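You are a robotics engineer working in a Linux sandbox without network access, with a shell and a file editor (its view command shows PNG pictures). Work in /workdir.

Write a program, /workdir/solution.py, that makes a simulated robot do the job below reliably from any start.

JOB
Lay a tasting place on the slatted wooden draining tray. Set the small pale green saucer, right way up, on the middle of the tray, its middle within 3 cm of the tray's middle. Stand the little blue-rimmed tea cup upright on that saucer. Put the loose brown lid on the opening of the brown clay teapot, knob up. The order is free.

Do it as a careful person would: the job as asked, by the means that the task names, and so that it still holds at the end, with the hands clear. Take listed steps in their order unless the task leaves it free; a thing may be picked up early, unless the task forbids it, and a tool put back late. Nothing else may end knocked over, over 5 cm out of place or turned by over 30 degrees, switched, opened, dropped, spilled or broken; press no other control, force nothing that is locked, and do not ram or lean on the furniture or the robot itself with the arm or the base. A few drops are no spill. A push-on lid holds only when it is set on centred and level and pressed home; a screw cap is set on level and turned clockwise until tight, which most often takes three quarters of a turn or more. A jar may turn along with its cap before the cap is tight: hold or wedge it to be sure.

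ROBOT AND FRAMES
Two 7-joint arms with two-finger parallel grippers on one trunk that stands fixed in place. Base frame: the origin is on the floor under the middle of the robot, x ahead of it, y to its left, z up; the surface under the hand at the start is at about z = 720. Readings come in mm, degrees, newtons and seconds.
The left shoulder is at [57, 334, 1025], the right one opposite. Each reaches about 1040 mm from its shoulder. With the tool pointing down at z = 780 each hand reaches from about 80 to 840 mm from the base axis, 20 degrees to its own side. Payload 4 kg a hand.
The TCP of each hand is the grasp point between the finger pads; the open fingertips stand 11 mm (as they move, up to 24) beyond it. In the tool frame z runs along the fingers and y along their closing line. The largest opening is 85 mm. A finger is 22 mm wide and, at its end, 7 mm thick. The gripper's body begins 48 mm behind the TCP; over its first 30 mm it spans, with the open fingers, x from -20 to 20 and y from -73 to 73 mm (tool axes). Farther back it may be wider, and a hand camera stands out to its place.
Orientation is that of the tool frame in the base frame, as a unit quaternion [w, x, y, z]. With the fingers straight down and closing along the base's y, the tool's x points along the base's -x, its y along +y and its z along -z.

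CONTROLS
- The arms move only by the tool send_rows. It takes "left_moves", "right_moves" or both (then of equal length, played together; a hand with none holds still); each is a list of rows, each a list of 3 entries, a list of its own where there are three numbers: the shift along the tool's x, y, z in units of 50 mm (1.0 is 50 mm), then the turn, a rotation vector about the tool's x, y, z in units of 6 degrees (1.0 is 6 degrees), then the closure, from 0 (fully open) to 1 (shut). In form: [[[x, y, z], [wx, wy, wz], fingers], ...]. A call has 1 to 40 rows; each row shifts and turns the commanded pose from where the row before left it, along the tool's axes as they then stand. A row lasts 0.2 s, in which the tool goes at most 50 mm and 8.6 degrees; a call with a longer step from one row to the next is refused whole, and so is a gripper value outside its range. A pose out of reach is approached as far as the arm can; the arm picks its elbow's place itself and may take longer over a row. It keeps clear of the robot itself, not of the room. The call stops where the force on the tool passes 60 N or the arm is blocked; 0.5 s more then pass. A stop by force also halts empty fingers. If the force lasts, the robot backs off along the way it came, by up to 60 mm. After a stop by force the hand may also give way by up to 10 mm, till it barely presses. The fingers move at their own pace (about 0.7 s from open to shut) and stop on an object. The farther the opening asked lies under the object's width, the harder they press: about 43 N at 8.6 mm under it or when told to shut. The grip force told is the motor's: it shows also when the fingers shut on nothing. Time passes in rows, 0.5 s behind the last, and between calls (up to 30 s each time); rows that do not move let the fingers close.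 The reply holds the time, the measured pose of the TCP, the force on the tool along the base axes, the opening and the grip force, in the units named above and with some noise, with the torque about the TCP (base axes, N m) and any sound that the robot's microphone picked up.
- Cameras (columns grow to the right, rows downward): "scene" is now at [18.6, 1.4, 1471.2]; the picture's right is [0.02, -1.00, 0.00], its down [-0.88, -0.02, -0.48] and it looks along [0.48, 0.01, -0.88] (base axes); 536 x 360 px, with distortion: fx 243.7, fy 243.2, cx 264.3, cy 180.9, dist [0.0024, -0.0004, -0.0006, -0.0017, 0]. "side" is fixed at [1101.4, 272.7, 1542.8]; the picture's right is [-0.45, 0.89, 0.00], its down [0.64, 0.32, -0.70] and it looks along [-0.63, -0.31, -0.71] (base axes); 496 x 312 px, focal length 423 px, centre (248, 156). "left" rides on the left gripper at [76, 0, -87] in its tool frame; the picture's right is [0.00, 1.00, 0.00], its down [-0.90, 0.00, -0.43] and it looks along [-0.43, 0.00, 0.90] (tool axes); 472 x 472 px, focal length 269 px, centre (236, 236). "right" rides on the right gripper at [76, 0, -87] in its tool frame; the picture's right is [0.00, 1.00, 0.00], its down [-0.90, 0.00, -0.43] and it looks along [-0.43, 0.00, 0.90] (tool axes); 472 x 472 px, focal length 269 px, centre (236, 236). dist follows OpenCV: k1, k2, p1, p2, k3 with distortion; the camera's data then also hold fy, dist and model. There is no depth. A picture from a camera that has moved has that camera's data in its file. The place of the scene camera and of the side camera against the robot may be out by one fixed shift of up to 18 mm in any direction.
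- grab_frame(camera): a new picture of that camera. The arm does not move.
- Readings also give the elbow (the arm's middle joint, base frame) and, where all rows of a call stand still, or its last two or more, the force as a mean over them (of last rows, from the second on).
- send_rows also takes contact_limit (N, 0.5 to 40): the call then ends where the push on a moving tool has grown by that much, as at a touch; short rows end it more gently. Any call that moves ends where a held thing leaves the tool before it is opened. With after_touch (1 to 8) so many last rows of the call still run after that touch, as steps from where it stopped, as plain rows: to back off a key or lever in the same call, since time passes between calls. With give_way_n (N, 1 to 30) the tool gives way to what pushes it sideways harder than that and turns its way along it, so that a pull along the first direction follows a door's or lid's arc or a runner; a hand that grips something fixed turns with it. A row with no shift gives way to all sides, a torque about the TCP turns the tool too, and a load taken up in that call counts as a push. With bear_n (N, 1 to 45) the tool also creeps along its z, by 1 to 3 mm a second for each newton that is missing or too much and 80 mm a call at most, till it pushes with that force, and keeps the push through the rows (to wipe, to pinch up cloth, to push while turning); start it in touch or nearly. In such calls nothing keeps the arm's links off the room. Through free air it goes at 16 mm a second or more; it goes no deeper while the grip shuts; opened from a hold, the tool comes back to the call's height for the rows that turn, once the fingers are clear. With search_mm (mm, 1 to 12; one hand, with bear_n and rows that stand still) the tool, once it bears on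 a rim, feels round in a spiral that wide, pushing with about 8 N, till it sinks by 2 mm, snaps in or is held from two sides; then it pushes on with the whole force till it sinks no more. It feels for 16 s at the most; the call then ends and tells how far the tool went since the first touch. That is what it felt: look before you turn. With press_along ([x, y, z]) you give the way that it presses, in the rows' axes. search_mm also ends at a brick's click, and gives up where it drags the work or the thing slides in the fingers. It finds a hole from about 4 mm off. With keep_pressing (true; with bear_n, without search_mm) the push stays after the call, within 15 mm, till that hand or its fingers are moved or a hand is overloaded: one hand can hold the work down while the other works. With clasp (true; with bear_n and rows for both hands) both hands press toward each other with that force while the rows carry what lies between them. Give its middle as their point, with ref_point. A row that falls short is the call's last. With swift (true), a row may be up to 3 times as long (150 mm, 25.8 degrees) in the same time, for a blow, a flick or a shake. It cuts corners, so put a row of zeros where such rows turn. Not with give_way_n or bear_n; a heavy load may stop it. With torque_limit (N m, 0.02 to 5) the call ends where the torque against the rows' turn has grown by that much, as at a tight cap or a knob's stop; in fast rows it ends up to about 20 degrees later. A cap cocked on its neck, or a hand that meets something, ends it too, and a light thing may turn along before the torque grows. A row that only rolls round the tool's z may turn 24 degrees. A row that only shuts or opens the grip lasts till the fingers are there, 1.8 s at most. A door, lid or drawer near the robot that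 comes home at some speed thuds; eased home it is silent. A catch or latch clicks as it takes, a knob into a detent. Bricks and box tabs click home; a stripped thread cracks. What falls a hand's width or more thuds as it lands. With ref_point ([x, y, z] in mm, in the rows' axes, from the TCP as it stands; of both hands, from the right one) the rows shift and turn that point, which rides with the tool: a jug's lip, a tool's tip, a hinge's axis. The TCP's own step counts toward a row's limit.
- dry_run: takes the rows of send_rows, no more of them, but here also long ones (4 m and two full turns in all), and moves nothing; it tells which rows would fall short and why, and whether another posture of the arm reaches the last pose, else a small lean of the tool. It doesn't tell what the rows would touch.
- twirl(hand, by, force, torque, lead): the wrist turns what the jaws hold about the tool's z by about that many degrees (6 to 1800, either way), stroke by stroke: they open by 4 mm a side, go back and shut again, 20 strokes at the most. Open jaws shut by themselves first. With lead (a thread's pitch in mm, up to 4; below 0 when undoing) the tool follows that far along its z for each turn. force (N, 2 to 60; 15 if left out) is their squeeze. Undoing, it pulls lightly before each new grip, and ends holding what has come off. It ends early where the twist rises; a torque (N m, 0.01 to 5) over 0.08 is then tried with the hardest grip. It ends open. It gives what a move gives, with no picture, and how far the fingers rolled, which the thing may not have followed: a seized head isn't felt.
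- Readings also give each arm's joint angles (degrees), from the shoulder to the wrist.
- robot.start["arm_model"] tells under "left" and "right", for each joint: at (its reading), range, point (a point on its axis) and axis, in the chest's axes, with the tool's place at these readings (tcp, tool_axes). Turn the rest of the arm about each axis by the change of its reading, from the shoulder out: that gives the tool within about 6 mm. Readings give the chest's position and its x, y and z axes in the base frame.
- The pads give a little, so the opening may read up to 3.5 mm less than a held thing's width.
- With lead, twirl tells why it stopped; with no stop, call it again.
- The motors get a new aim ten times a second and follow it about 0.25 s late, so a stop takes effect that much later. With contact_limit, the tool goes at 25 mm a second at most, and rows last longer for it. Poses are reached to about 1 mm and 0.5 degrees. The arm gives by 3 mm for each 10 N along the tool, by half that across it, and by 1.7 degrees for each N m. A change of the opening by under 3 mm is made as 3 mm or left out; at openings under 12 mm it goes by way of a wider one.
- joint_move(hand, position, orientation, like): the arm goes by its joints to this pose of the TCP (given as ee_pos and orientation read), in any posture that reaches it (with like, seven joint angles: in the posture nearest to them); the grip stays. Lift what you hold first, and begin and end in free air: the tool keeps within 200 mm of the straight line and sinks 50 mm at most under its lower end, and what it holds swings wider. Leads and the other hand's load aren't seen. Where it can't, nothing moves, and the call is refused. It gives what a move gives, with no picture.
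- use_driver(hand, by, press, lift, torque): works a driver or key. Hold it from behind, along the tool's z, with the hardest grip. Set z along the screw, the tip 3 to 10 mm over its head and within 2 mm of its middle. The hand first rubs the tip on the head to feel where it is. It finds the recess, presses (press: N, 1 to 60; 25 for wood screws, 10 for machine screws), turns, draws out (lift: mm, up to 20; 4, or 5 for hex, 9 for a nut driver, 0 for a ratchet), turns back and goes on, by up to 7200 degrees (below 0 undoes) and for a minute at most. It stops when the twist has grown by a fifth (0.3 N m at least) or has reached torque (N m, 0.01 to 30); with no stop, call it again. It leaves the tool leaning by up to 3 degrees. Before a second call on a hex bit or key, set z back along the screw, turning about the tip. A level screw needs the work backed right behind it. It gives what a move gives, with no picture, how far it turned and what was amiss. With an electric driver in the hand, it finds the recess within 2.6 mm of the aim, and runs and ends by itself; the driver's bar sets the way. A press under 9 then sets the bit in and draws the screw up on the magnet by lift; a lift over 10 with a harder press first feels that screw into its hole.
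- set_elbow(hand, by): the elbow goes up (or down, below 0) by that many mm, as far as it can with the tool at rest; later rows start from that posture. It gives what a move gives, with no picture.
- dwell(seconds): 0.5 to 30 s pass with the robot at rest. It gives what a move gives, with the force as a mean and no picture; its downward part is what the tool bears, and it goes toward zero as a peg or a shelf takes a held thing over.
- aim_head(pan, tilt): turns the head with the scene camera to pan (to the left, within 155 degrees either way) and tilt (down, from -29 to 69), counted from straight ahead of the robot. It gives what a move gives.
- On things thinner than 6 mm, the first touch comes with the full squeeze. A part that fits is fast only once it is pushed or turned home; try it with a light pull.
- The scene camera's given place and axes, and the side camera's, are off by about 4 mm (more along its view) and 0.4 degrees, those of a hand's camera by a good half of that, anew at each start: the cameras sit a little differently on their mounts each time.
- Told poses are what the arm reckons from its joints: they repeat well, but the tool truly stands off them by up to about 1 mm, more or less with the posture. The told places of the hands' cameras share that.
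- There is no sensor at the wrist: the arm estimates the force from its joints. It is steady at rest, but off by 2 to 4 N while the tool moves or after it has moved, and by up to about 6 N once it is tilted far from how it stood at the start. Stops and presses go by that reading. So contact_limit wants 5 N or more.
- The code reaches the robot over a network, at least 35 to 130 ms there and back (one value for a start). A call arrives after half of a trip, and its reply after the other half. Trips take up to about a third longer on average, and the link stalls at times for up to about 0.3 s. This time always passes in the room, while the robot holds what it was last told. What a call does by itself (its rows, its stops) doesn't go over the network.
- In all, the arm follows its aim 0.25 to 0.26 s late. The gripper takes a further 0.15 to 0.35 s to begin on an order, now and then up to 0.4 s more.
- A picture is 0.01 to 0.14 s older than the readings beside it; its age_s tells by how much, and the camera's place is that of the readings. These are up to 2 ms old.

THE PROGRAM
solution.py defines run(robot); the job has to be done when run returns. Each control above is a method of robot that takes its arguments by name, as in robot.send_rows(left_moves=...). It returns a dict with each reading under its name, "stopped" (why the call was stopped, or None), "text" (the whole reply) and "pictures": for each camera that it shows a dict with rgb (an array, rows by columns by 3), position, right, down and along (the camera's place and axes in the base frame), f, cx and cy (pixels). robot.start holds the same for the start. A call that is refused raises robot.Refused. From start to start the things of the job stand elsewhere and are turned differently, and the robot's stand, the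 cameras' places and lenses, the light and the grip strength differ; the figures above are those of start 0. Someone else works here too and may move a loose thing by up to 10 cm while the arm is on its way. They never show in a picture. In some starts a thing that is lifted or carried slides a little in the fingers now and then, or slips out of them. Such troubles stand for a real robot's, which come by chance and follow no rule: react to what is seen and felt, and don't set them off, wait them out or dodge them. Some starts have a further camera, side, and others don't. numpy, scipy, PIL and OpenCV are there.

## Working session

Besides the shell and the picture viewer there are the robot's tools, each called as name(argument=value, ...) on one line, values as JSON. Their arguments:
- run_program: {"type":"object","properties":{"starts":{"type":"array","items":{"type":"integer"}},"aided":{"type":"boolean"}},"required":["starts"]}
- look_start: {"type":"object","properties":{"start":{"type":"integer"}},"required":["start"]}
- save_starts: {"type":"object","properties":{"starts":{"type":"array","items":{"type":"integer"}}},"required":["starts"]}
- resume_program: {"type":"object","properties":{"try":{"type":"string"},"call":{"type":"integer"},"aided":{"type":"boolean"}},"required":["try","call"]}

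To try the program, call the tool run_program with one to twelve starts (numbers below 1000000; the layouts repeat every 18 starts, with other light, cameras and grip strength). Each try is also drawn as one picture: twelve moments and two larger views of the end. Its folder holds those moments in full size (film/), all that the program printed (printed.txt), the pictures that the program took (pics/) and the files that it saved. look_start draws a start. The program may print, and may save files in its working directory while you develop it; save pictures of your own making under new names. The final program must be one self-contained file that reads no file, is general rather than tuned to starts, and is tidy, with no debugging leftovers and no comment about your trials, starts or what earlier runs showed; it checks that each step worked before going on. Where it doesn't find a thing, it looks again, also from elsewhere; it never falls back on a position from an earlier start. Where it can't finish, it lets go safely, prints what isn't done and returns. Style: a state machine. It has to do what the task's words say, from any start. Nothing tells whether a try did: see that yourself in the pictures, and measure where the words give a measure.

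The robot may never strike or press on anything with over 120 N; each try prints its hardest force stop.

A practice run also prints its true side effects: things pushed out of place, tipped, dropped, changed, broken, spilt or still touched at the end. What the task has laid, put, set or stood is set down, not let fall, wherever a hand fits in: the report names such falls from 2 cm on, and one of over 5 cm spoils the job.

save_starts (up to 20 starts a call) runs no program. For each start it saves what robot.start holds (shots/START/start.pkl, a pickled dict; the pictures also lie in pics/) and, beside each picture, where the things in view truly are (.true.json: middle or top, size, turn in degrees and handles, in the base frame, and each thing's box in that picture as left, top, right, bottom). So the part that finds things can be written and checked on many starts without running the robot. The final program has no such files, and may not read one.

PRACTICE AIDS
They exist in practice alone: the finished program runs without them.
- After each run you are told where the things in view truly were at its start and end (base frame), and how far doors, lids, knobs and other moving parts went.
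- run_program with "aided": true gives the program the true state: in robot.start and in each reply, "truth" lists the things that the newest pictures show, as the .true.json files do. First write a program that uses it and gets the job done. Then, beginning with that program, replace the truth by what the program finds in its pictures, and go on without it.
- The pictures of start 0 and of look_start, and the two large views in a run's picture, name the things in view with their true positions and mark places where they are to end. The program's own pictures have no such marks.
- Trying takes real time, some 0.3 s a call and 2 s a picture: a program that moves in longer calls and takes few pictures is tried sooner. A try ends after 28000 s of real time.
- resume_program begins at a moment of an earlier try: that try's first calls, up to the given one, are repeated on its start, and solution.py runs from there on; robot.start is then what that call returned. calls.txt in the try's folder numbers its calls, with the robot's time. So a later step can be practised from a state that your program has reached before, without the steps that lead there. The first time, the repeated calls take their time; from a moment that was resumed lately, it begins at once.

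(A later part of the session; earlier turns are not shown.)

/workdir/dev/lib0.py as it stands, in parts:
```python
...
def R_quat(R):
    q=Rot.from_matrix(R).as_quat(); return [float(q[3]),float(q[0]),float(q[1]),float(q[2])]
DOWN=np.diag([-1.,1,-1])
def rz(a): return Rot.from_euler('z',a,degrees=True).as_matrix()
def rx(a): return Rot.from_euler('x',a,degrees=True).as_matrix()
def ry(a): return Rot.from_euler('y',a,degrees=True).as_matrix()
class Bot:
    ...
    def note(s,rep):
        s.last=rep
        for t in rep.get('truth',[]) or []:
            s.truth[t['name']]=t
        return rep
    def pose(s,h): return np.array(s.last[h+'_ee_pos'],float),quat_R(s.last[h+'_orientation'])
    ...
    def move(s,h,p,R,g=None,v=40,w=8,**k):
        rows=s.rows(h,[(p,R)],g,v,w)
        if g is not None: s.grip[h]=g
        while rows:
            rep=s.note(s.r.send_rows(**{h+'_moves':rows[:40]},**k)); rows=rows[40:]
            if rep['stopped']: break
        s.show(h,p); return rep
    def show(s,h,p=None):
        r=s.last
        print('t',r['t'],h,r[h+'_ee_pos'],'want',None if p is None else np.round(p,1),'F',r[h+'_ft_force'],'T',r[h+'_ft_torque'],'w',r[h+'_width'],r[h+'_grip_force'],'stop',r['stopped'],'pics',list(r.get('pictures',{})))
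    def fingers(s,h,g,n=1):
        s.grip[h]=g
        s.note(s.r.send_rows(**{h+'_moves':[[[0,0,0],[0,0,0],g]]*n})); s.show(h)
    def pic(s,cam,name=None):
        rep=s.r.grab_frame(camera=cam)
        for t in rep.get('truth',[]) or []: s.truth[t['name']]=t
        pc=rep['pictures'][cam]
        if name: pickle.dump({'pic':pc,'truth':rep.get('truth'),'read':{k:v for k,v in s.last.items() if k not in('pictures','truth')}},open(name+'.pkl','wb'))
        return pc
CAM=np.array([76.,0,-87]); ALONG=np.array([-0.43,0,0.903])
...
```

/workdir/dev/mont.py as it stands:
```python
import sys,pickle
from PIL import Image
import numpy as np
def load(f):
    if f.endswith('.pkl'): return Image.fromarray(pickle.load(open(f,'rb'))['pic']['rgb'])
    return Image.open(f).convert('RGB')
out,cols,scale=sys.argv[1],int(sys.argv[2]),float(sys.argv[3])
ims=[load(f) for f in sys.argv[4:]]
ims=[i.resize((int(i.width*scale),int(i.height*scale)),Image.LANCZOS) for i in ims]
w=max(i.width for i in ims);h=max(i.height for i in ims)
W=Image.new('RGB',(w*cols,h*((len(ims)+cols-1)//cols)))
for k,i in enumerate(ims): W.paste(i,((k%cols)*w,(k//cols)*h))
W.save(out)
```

```bash
cd /workdir; head -32 runs/003_start0/printed.txt | cut -c1-260; python3 -c "
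import pickle
from PIL import Image
d=pickle.load(open('runs/003_start0/prof1.pkl','rb'));p=d['pic'];print({k:v for k,v in p.items() if k!='rgb'})
im=Image.fromarray(p['rgb']).rotate(180)
W=Image.new('RGB',(1500,700));W.paste(im,(0,0));W.paste(im.crop((150,100,350,240)).resize((1000,700),Image.LANCZOS),(480,0));W.save('pics/m.png')"
```

```text
{'stopped': None, 'text': 'right hand would fall short: row 5, 6, 7, 8 (row 5: joint 4 at its end (1 is at the shoulder); short by 6.0 mm and 1.0 degrees; no clear posture reaches the last pose from here; it does with the tool turned by [11.0, 21.0, 18.0] degr
{'stopped': None, 'text': 'every row is in reach', 'every row is in reach': ''}
yaw -90 tilt -45
{'stopped': None, 'text': 'every row is in reach', 'every row is in reach': ''}
yaw -90 tilt 45
{'stopped': None, 'text': 'right hand would fall short: row 12, 13 (row 12: joint 4 at its end (1 is at the shoulder); short by 6.0 mm and 2.0 degrees; no clear posture reaches the last pose from here; it does with the tool turned by [0.0, 15.0, 0.0] degrees a
yaw -60 tilt -45
{'stopped': None, 'text': 'every row is in reach', 'every row is in reach': ''}
yaw -60 tilt 45
{'stopped': None, 'text': 'every row is in reach', 'every row is in reach': ''}
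yaw -30 tilt -45
{'stopped': None, 'text': 'every row is in reach', 'every row is in reach': ''}
yaw -30 tilt 45
{'stopped': None, 'text': 'every row is in reach', 'every row is in reach': ''}
yaw 0 tilt -45
{'stopped': None, 'text': 'every row is in reach', 'every row is in reach': ''}
yaw 0 tilt 45
{'stopped': None, 'text': 'every row is in reach', 'every row is in reach': ''}
yaw 30 tilt -45
{'stopped': None, 'text': 'every row is in reach', 'every row is in reach': ''}
yaw 30 tilt 45
{'stopped': None, 'text': 'every row is in reach', 'every row is in reach': ''}
yaw 60 tilt -45
{'stopped': None, 'text': 'every row is in reach', 'every row is in reach': ''}
yaw 60 tilt 45
{'stopped': None, 'text': 'right hand would fall short: row 8, 9, 10 (row 8: joint 6, 7 at its end (1 is at the shoulder); short by 10.0 mm and 3.0 degrees; another posture of the arm reaches the last pose)', 'right hand would fall short': 'row 8, 9, 10 (row 8
yaw 90 tilt -45
{'stopped': None, 'text': 'right hand would fall short: row 13 (row 13: joint 4 at its end (1 is at the shoulder); short by 17.0 mm and 7.0 degrees; no clear posture reaches the last pose from here; it does with the tool turned by [-11.0, 0.0, -11.0] degrees a
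yaw 90 tilt 45
{'stopped': None, 'text': 'right hand would fall short: row 8, 9, 10, 11, 12, 13 (row 8: joint 6, 7 at its end (1 is at the shoulder); short by 8.0 mm and 4.0 degrees; another posture of the arm reaches the last pose)', 'right hand would fall short': 'row 8, 9
{'stopped': None, 'text': 'every row is in reach', 'every row is in reach': ''}
t 4.6 right [600.4, -449.4, 1050.0] want [ 600 -450 1050] F [1.3, -1.4, 0.0] T [0.34, 0.26, -0.02] w 85.0 0.1 stop None pics []
{'position': array([380.9, -93.5, 807.1]), 'right': array([0.9405, 0.3398, 0.0028]), 'down': array([ 0.0228, -0.0711,  0.9972]), 'along': array([ 0.339 , -0.9379, -0.0745]), 'f': 268.6, 'cx': 236.0, 'cy': 236.0, 'age_s': 0.041}
```

View /workdir/pics/m.png

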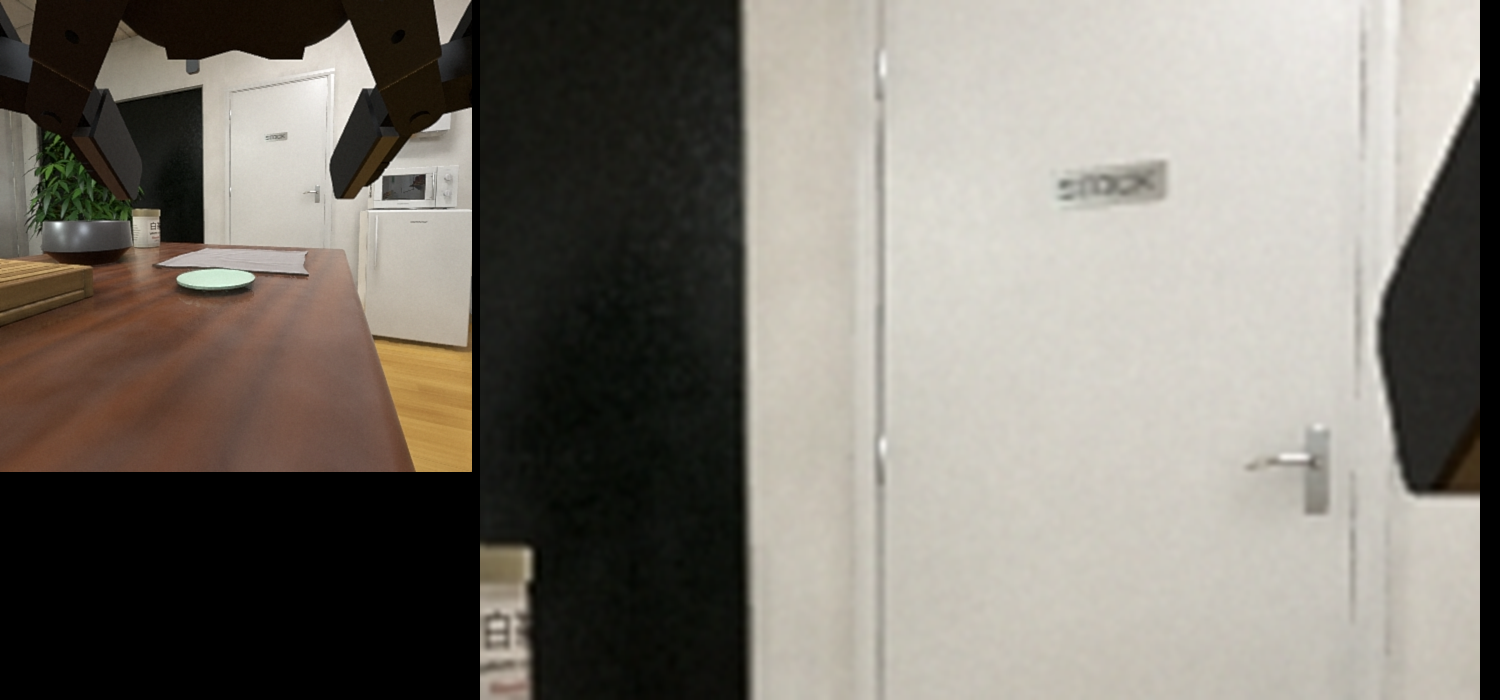

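```bash
cd /workdir; cat > dev/e3.py <<'E'
def run(robot):
    b=Bot(robot)
    T=dict(b.truth)
    def campos(c,R): return np.array(c,float)-R@CAM
    R=rz(-70)@ry(-60)@DOWN
    d=rz(-70)@np.array([1.,0,0])
    s=np.array(T['saucer']['centre'])
    b.move('right',[600,-450,1050],DOWN)
    b.move('left',[450,100,950],rz(-30)@DOWN)
    b.move('left',[400,-100,900],R)
    b.move('left',[420,-200,830],R)
    for z in (770,755,745):
        c=s-d*130; c[2]=z
        b.move('left',campos(c,R),R,contact_limit=10); b.pic('left','prof%d'%z)
    b.move('left',[420,-200,900],R)
    b.move('left',[450,100,1000],rz(-30)@DOWN)
    b.move('left',[500,400,1050],DOWN)
    b.move('right',[450,-300,1000],rz(20)@DOWN)
    R=rz(80)@ry(-60)@DOWN;d=rz(80)@np.array([1.,0,0])
    rep=robot.joint_move(hand='right',position=[400,-50,900],orientation=R_quat(R)); b.note(rep); b.show('right')
    for n,k,z in (('teapot lid','l',750),('tea cup','c',755)):
        s=np.array(T[n]['centre'])
        c=s-d*150; c[2]=830
        b.move('right',campos(c,R),R); c[2]=z
        b.move('right',campos(c,R),R,contact_limit=10); b.pic('right','prof'+k)
        c[2]=830;b.move('right',campos(c,R),R)
    s=np.array(T['clay teapot']['centre']);c=s-d*180;c[2]=830
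    b.move('right',campos(c,R),R); b.pic('right','profp')
E
cat dev/lib0.py dev/e3.py > solution.py
```

```text
(no output)
```

run_program(starts=[0], aided=true)

```text
start 0: the program ran to its end; ended at 51 s after 25 calls; force stops 0; side effects: none; picture: runs/004_start0/film.png
truly, at the start (base frame, mm): saucer middle [523.0, -409.0, 726.0], turned 74.0 degrees; slatted tea tray top top [772.0, -100.0, 755.0], turned -90.0 degrees; tea cup middle [529.0, 114.0, 741.0], turned 127.0 degrees; teapot lid middle [416.0, 117.0, 740.0], turned -5.0 degrees; clay teapot middle [547.0, 313.0, 760.0], turned 115.0 degrees; slatted tea tray middle [772.0, -100.0, 737.0], turned -90.0 degrees; leaf dish middle [852.0, 270.0, 738.0], turned -90.0 degrees
truly, at the end (base frame, mm): saucer middle [523.0, -409.0, 726.0], turned 74.0 degrees; slatted tea tray top top [772.0, -100.0, 755.0], turned -90.0 degrees; tea cup middle [529.0, 114.0, 741.0], turned 127.0 degrees; teapot lid middle [416.0, 117.0, 740.0], turned -5.0 degrees; clay teapot middle [547.0, 313.0, 760.0], turned 115.0 degrees; leaf dish middle [852.0, 270.0, 738.0], turned -90.0 degrees; slatted tea tray middle [772.0, -100.0, 737.0], turned -90.0 degrees
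t 2.0 right [599.8, -450.9, 1049.8] want [ 600 -450 1050] F [2.0, 0.4, 0.9] T [-0.03, 0.43, -0.03] w 85.0 0.0 stop None pics []
t 3.8 left [449.4, 100.2, 949.2] want [450 100 950] F [1.7, 0.7, 0.0] T [-0.11, 0.22, -0.01] w 85.0 0.1 stop None pics []
t 6.6 left [399.9, -100.9, 902.1] want [ 400 -100  900] F [-2.2, 1.4, -0.8] T [-0.04, -0.2, 0.2] w 85.0 0.1 stop None pics []
t 8.0 left [420.0, -199.9, 829.5] want [ 420 -200  830] F [-0.4, 1.9, -2.0] T [-0.21, 0.16, 0.02] w 85.0 0.1 stop None pics []
t 17.4 left [517.6, -393.1, 793.1] want [ 517.3 -393.3  792.3] F [0.7, 2.7, -2.1] T [-0.53, 0.04, -0.35] w 85.0 0.0 stop None pics []
t 18.8 left [516.3, -393.5, 776.6] want [ 517.3 -393.3  777.3] F [0.3, 2.7, -1.7] T [-0.35, -0.06, -0.17] w 85.0 0.0 stop None pics []
t 19.9 left [518.4, -393.2, 767.9] want [ 517.3 -393.3  767.3] F [0.1, 2.0, -1.8] T [-0.24, -0.13, -0.12] w 85.0 0.0 stop None pics []
t 22.0 left [419.5, -199.9, 900.7] want [ 420 -200  900] F [-0.5, 0.3, -3.2] T [-0.27, -0.07, 0.02] w 85.0 0.2 stop None pics []
t 24.8 left [450.2, 99.9, 1000.2] want [ 450  100 1000] F [1.1, 0.5, -0.5] T [-0.04, 0.15, 0.28] w 85.0 0.1 stop None pics []
t 27.8 left [501.3, 399.3, 1049.3] want [ 500  400 1050] F [2.4, 0.2, 0.9] T [-0.03, 0.29, 0.14] w 85.0 0.1 stop None pics []
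t 29.8 right [450.2, -300.5, 999.8] want [ 450 -300 1000] F [1.1, -0.4, 0.8] T [0.09, 0.27, 0.0] w 85.0 0.1 stop None pics []
t 35.7 right [399.5, -50.0, 900.0] want None F [3.3, 0.6, 2.1] T [-0.21, 0.34, 0.36] w 85.0 0.0 stop None pics []
t 37.3 right [410.0, 81.0, 852.3] want [409.6  80.9 852.3] F [2.7, 1.3, 1.8] T [-0.47, 0.13, 0.28] w 85.0 0.1 stop None pics []
t 41.1 right [409.7, 80.4, 772.0] want [409.6  80.9 772.3] F [1.5, 2.0, 1.4] T [-0.4, 0.15, 0.14] w 85.0 0.1 stop None pics []
t 42.5 right [408.9, 81.5, 853.2] want [409.6  80.9 852.3] F [3.5, 1.9, 0.3] T [-0.1, 0.2, 0.41] w 85.0 0.1 stop None pics []
t 43.7 right [522.5, 78.1, 853.1] want [522.6  77.9 852.3] F [1.3, 3.3, 3.1] T [-0.7, 0.16, 0.05] w 85.0 0.0 stop None pics []
t 47.4 right [523.4, 77.6, 776.6] want [522.6  77.9 777.3] F [2.5, 3.5, 0.7] T [-0.3, 0.19, 0.17] w 85.0 0.0 stop None pics []
t 48.6 right [521.6, 77.8, 853.1] want [522.6  77.9 852.3] F [3.2, 2.7, 0.7] T [-0.34, 0.35, 0.33] w 85.0 0.1 stop None pics []
t 51.0 right [537.1, 246.6, 852.2] want [535.4 247.4 852.3] F [3.7, 1.5, 2.7] T [-0.42, 0.32, 0.43] w 85.0 0.1 stop None pics []
```

```bash
cd /workdir; cat > dev/rect.py <<'E'
import pickle,numpy as np,cv2
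def proj(p,X):
    d=X-p['position']; z=d@p['along']
    return np.stack([p['cx']+p['f']*(d@p['right'])/z,p['cy']+p['f']*(d@p['down'])/z],-1)
out=[]
for n,c,hw,zt in(('prof745',[523,-409],60,30),('prof755',[523,-409],60,30),('profl',[416,117],60,50),('profc',[529,114],60,50),('profp',[547,313],120,100)):
    p=pickle.load(open(f'runs/004_start0/{n}.pkl','rb'))['pic']
    c=np.array(c+[720.]); d=c-p['position']; d[2]=0; print(np.linalg.norm(d),p['position']); d/=np.linalg.norm(d); u=np.cross(d,[0,0,1])
    s=600/hw
    a,h=np.meshgrid(np.arange(-hw,hw,1/s),np.arange(zt,-10,-1/s))
    X=c+a[...,None]*u+h[...,None]*np.array([0,0,1.])
    m=proj(p,X).astype(np.float32)-0.5
    im=cv2.remap(p['rgb'],m[...,0],m[...,1],cv2.INTER_CUBIC)
    im=(255*(im/255)**0.6).astype(np.uint8)
    for k in range(-hw,hw,10):
        for z in range(0,zt,10): cv2.circle(im,(int((k+hw)*s),int((zt-z)*s)),2,(255,0,0) if k else (0,255,255),-1)
    out.append(im[:,:1200])
cv2.imwrite('pics/m.png',np.vstack(out[:3])[...,::-1]);cv2.imwrite('pics/m2.png',np.vstack(out[3:])[...,::-1])
E
python3 dev/rect.py
```

```text
129.9671112243401 [ 479.3 -286.6  745.9]
130.14979830948644 [ 477.4 -287.1  754.1]
150.6431876986145 [390.1 -31.4 750.5]
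150.18072446222916 [503.5 -34.  754.8]
180.8062222380635 [517.  134.7 830.5]
```

View /workdir/pics/m.png

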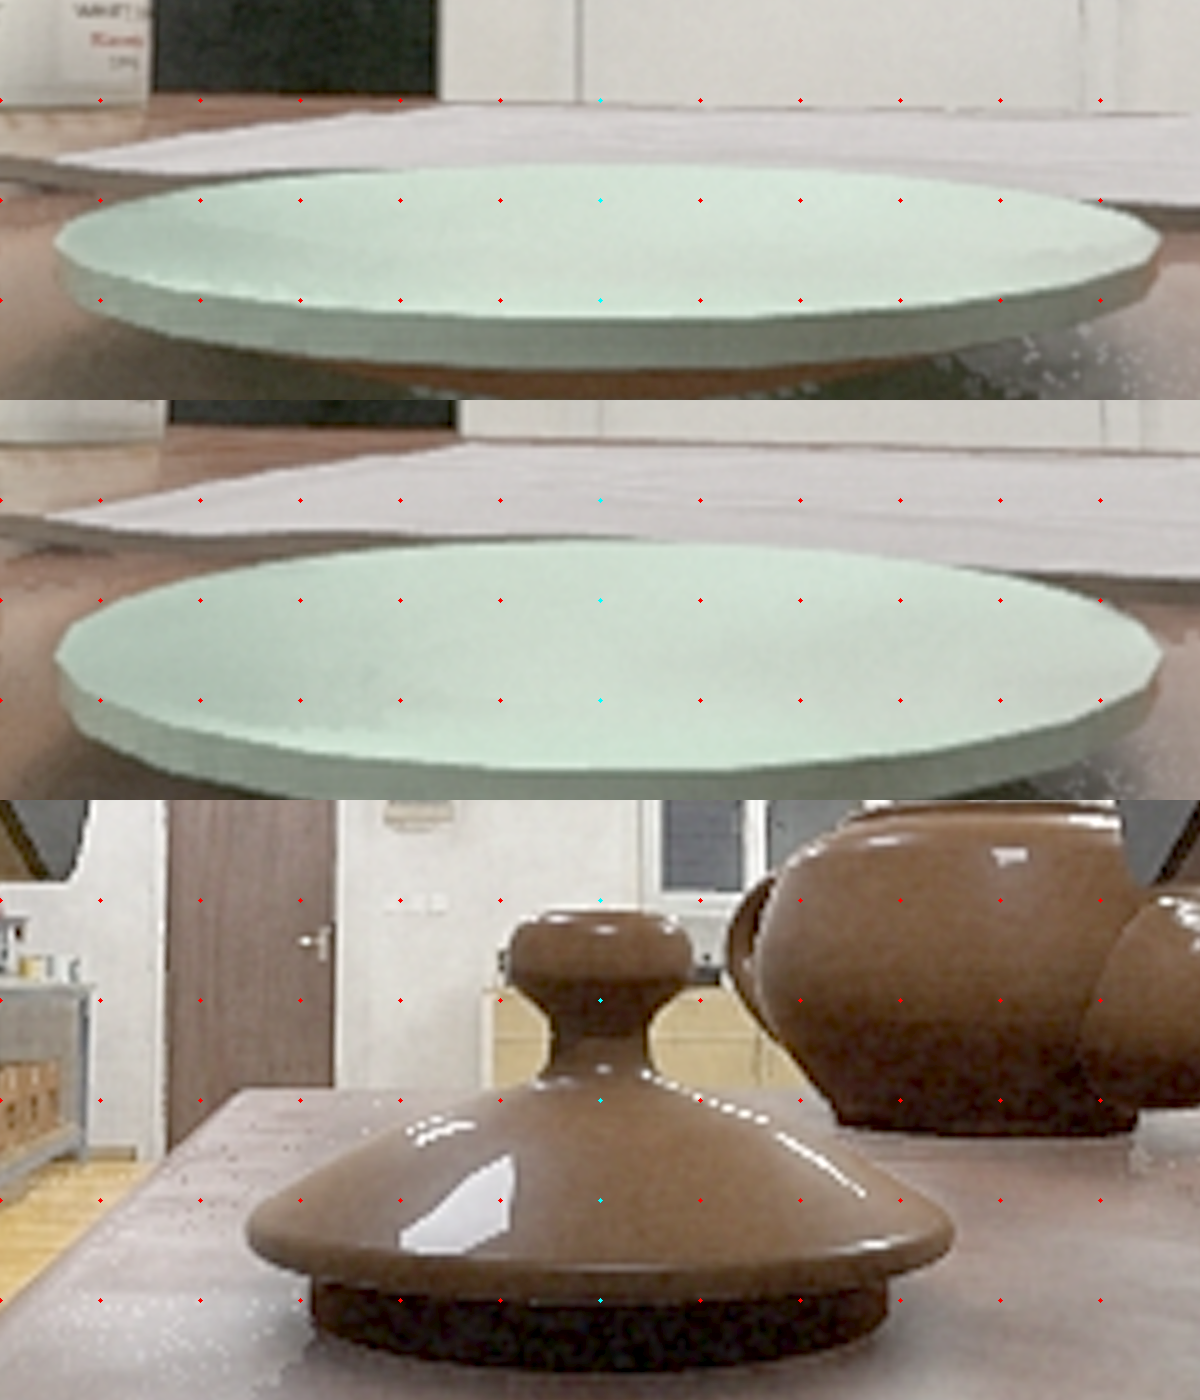

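View /workdir/pics/m2.png

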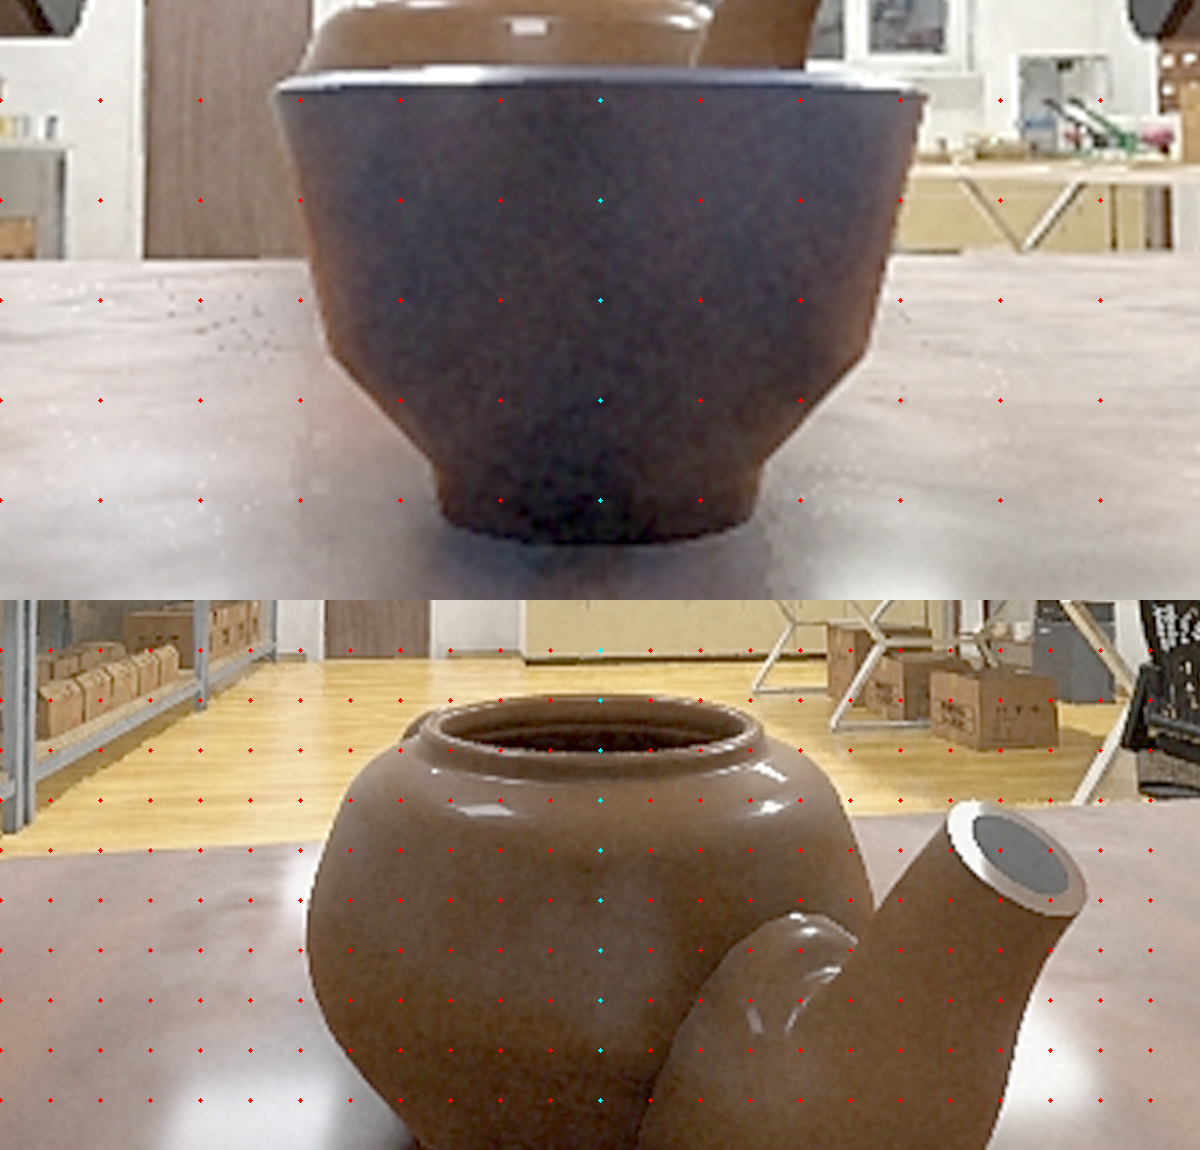

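```bash
cd /workdir; cat >> dev/lib0.py <<'E'
def tipL(w): return 11+np.sqrt(57.5**2-(37-(85-w)/2)**2)-44
def tr(b,cam,name,n='saucer'):
    b.truth.pop(n,None); b.pic(cam,name); t=b.truth.get(n); print('   ',name,t and (t['centre'],t['tilt'],t['foot_top_z']))
E
cat > dev/e4.py <<'E'
def run(robot):
    b=Bot(robot)
    T=dict(b.truth)
    s=np.array(T['saucer']['centre'])
    th=50; yaw=-30; w=20
    R=rz(yaw)@rx(th)@DOWN
    u=rz(yaw)@np.array([0,1.,0])
    def tcp(r,z,w=w):
        c=s-u*r; c[2]=720+z
        return c-R@np.array([0,-w/2-7,tipL(w)])
    RL=rz(-100)@ry(-55)@DOWN
    b.move('right',tcp(65,60),R,g=1-w/85); tr(b,'right','a0')
    b.move('right',tcp(65,8),R)
    b.move('right',tcp(65,-5),R,contact_limit=6,v=2); print(b.last['text'].split('\n')[-3:])
    p=b.pose('right')[0]; dz=p[2]-tcp(65,0)[2]; print('touch dz',dz)
    b.move('right',tcp(65,dz+1.0),R); tr(b,'right','a1')
    for r in (52,48,45,42):
        b.move('right',tcp(r,dz+1.0),R,v=3); tr(b,'right','b%d'%r)
    b.fingers('right',1.0,2); tr(b,'right','c0')
    for k in range(4):
        b.move('right',b.pose('right')[0]+[0,0,12],R,v=4); tr(b,'right','d%d'%k)
    b.note(robot.dwell(seconds=5)); tr(b,'right','e'); b.pic('side','side')
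E
cat dev/lib0.py dev/e4.py > solution.py
```

```text
(no output)
```

run_program(starts=[0], aided=true)

```text
start 0: the program ran to its end; ended at 24 s after 27 calls; force stops 0; side effects: saucer green is still touched; picture: runs/005_start0/film.png
truly, at the start (base frame, mm): saucer middle [523.0, -409.0, 726.0], turned 74.0 degrees; slatted tea tray top top [772.0, -100.0, 755.0], turned -90.0 degrees; tea cup middle [529.0, 114.0, 741.0], turned 127.0 degrees; teapot lid middle [416.0, 117.0, 740.0], turned -5.0 degrees; clay teapot middle [547.0, 313.0, 760.0], turned 115.0 degrees; slatted tea tray middle [772.0, -100.0, 737.0], turned -90.0 degrees; leaf dish middle [852.0, 270.0, 738.0], turned -90.0 degrees
truly, at the end (base frame, mm): saucer middle [527.0, -404.0, 758.0], turned 73.0 degrees; slatted tea tray top top [772.0, -100.0, 755.0], turned -90.0 degrees; tea cup middle [529.0, 114.0, 741.0], turned 127.0 degrees; teapot lid middle [416.0, 117.0, 740.0], turned -5.0 degrees; clay teapot middle [547.0, 313.0, 760.0], turned 115.0 degrees; tea cloth middle [562.0, -621.0, 723.0], its own corners [[414.0, -500.0, 723.0], [438.0, -759.0, 724.0], [700.0, -738.0, 724.0], [676.0, -480.0, 726.0]], 100% lying open; slop bowl middle [840.0, -500.0, 760.0], turned -90.0 degrees; leaf dish middle [852.0, 270.0, 738.0], turned -90.0 degrees
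1, -0.06] w 19.9 0.1 stop None pics []
t 5.8 right [486.5, -471.8, 747.0] want [ 486.6 -472.   743.7] F [1.8, 1.8, 4.1] T [-0.35, 0.24, 0.08] w 19.9 0.1 stop stopped in row 7 (right hand): the force on the tool changed by as much as was asked; the commanded pose now lies on the row's line, as far along as the tool got pics []
['chest axes: [[1.0, 0.0, 0.0], [0.0, 1.0, 0.0], [0.0, 0.0, 1.0]]', 'head pan, tilt: [1.1, 61.1]', "stopped in row 7 (right hand): the force on the tool changed by as much as was asked; the commanded pose now lies on the row's line, as far along as the tool got"]
touch dz -1.6576916135179545
t 6.5 right [486.3, -472.1, 747.7] want [ 486.6 -472.   748. ] F [2.7, 1.5, 2.8] T [-0.4, 0.32, 0.08] w 19.9 0.1 stop None pics []
    a1 ([523.0, -409.0, 726.0], 0, [720.0, 732.0])
t 8.3 right [493.5, -460.5, 747.8] want [ 493.1 -460.7  748. ] F [2.9, 2.4, 2.1] T [-0.53, 0.26, 0.13] w 19.9 0.0 stop None pics []
    b52 ([523.0, -409.0, 726.0], 0, [720.0, 732.0])
t 9.4 right [495.5, -457.4, 747.7] want [ 495.1 -457.2  748. ] F [1.4, 1.1, 0.8] T [-0.36, 0.16, 0.06] w 19.9 0.4 stop None pics []
    b48 ([524.0, -407.0, 726.0], 0, [720.0, 732.0])
t 10.3 right [496.3, -454.7, 748.8] want [ 496.6 -454.6  748. ] F [4.2, 0.8, 0.4] T [-0.25, 0.31, 0.29] w 19.9 0.0 stop None pics []
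    b45 ([525.0, -405.0, 726.0], 1, [720.0, 733.0])
t 11.4 right [497.9, -452.4, 747.8] want [ 498.1 -452.   748. ] F [2.9, 2.3, 1.2] T [-0.37, 0.3, 0.19] w 19.9 0.1 stop None pics []
    b42 ([526.0, -403.0, 726.0], 0, [720.0, 732.0])
t 13.1 right [498.2, -451.4, 748.4] want None F [1.6, 5.2, 4.4] T [-0.28, 0.15, -0.02] w 5.5 40.6 stop None pics []
    c0 ([529.0, -399.0, 728.0], 5, [717.0, 739.0])
t 14.4 right [498.0, -452.2, 760.5] want [ 498.2 -451.4  760.4] F [3.0, 3.5, 1.4] T [-0.18, 0.28, -0.11] w 4.7 39.9 stop None pics []
    d0 ([529.0, -401.0, 732.0], 15, [711.0, 753.0])
t 15.7 right [497.7, -451.8, 771.6] want [ 498.  -452.2  772.5] F [2.6, 0.5, 2.7] T [-0.34, 0.47, 0.21] w 3.9 38.9 stop None pics []
    d1 ([527.0, -403.0, 737.0], 23, [708.0, 765.0])
t 17.1 right [497.7, -452.0, 784.2] want [ 497.7 -451.8  783.6] F [2.2, 1.9, 1.7] T [-0.47, 0.43, 0.06] w 3.9 38.8 stop None pics []
    d2 ([527.0, -404.0, 747.0], 26, [716.0, 779.0])
t 18.4 right [498.5, -451.3, 796.2] want [ 497.7 -452.   796.2] F [2.6, 2.6, -0.6] T [-0.32, 0.35, 0.15] w 3.9 39.4 stop None pics []
    d3 ([527.0, -404.0, 759.0], 27, [726.0, 791.0])
    e ([527.0, -404.0, 758.0], 27, [726.0, 791.0])
```

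```bash
cd /workdir/runs/005_start0; python3 ../../dev/mont.py ../../pics/m.png 3 1.3 a1.pkl b52.pkl b42.pkl c0.pkl d1.pkl e.pkl
```

```text
(no output)
```

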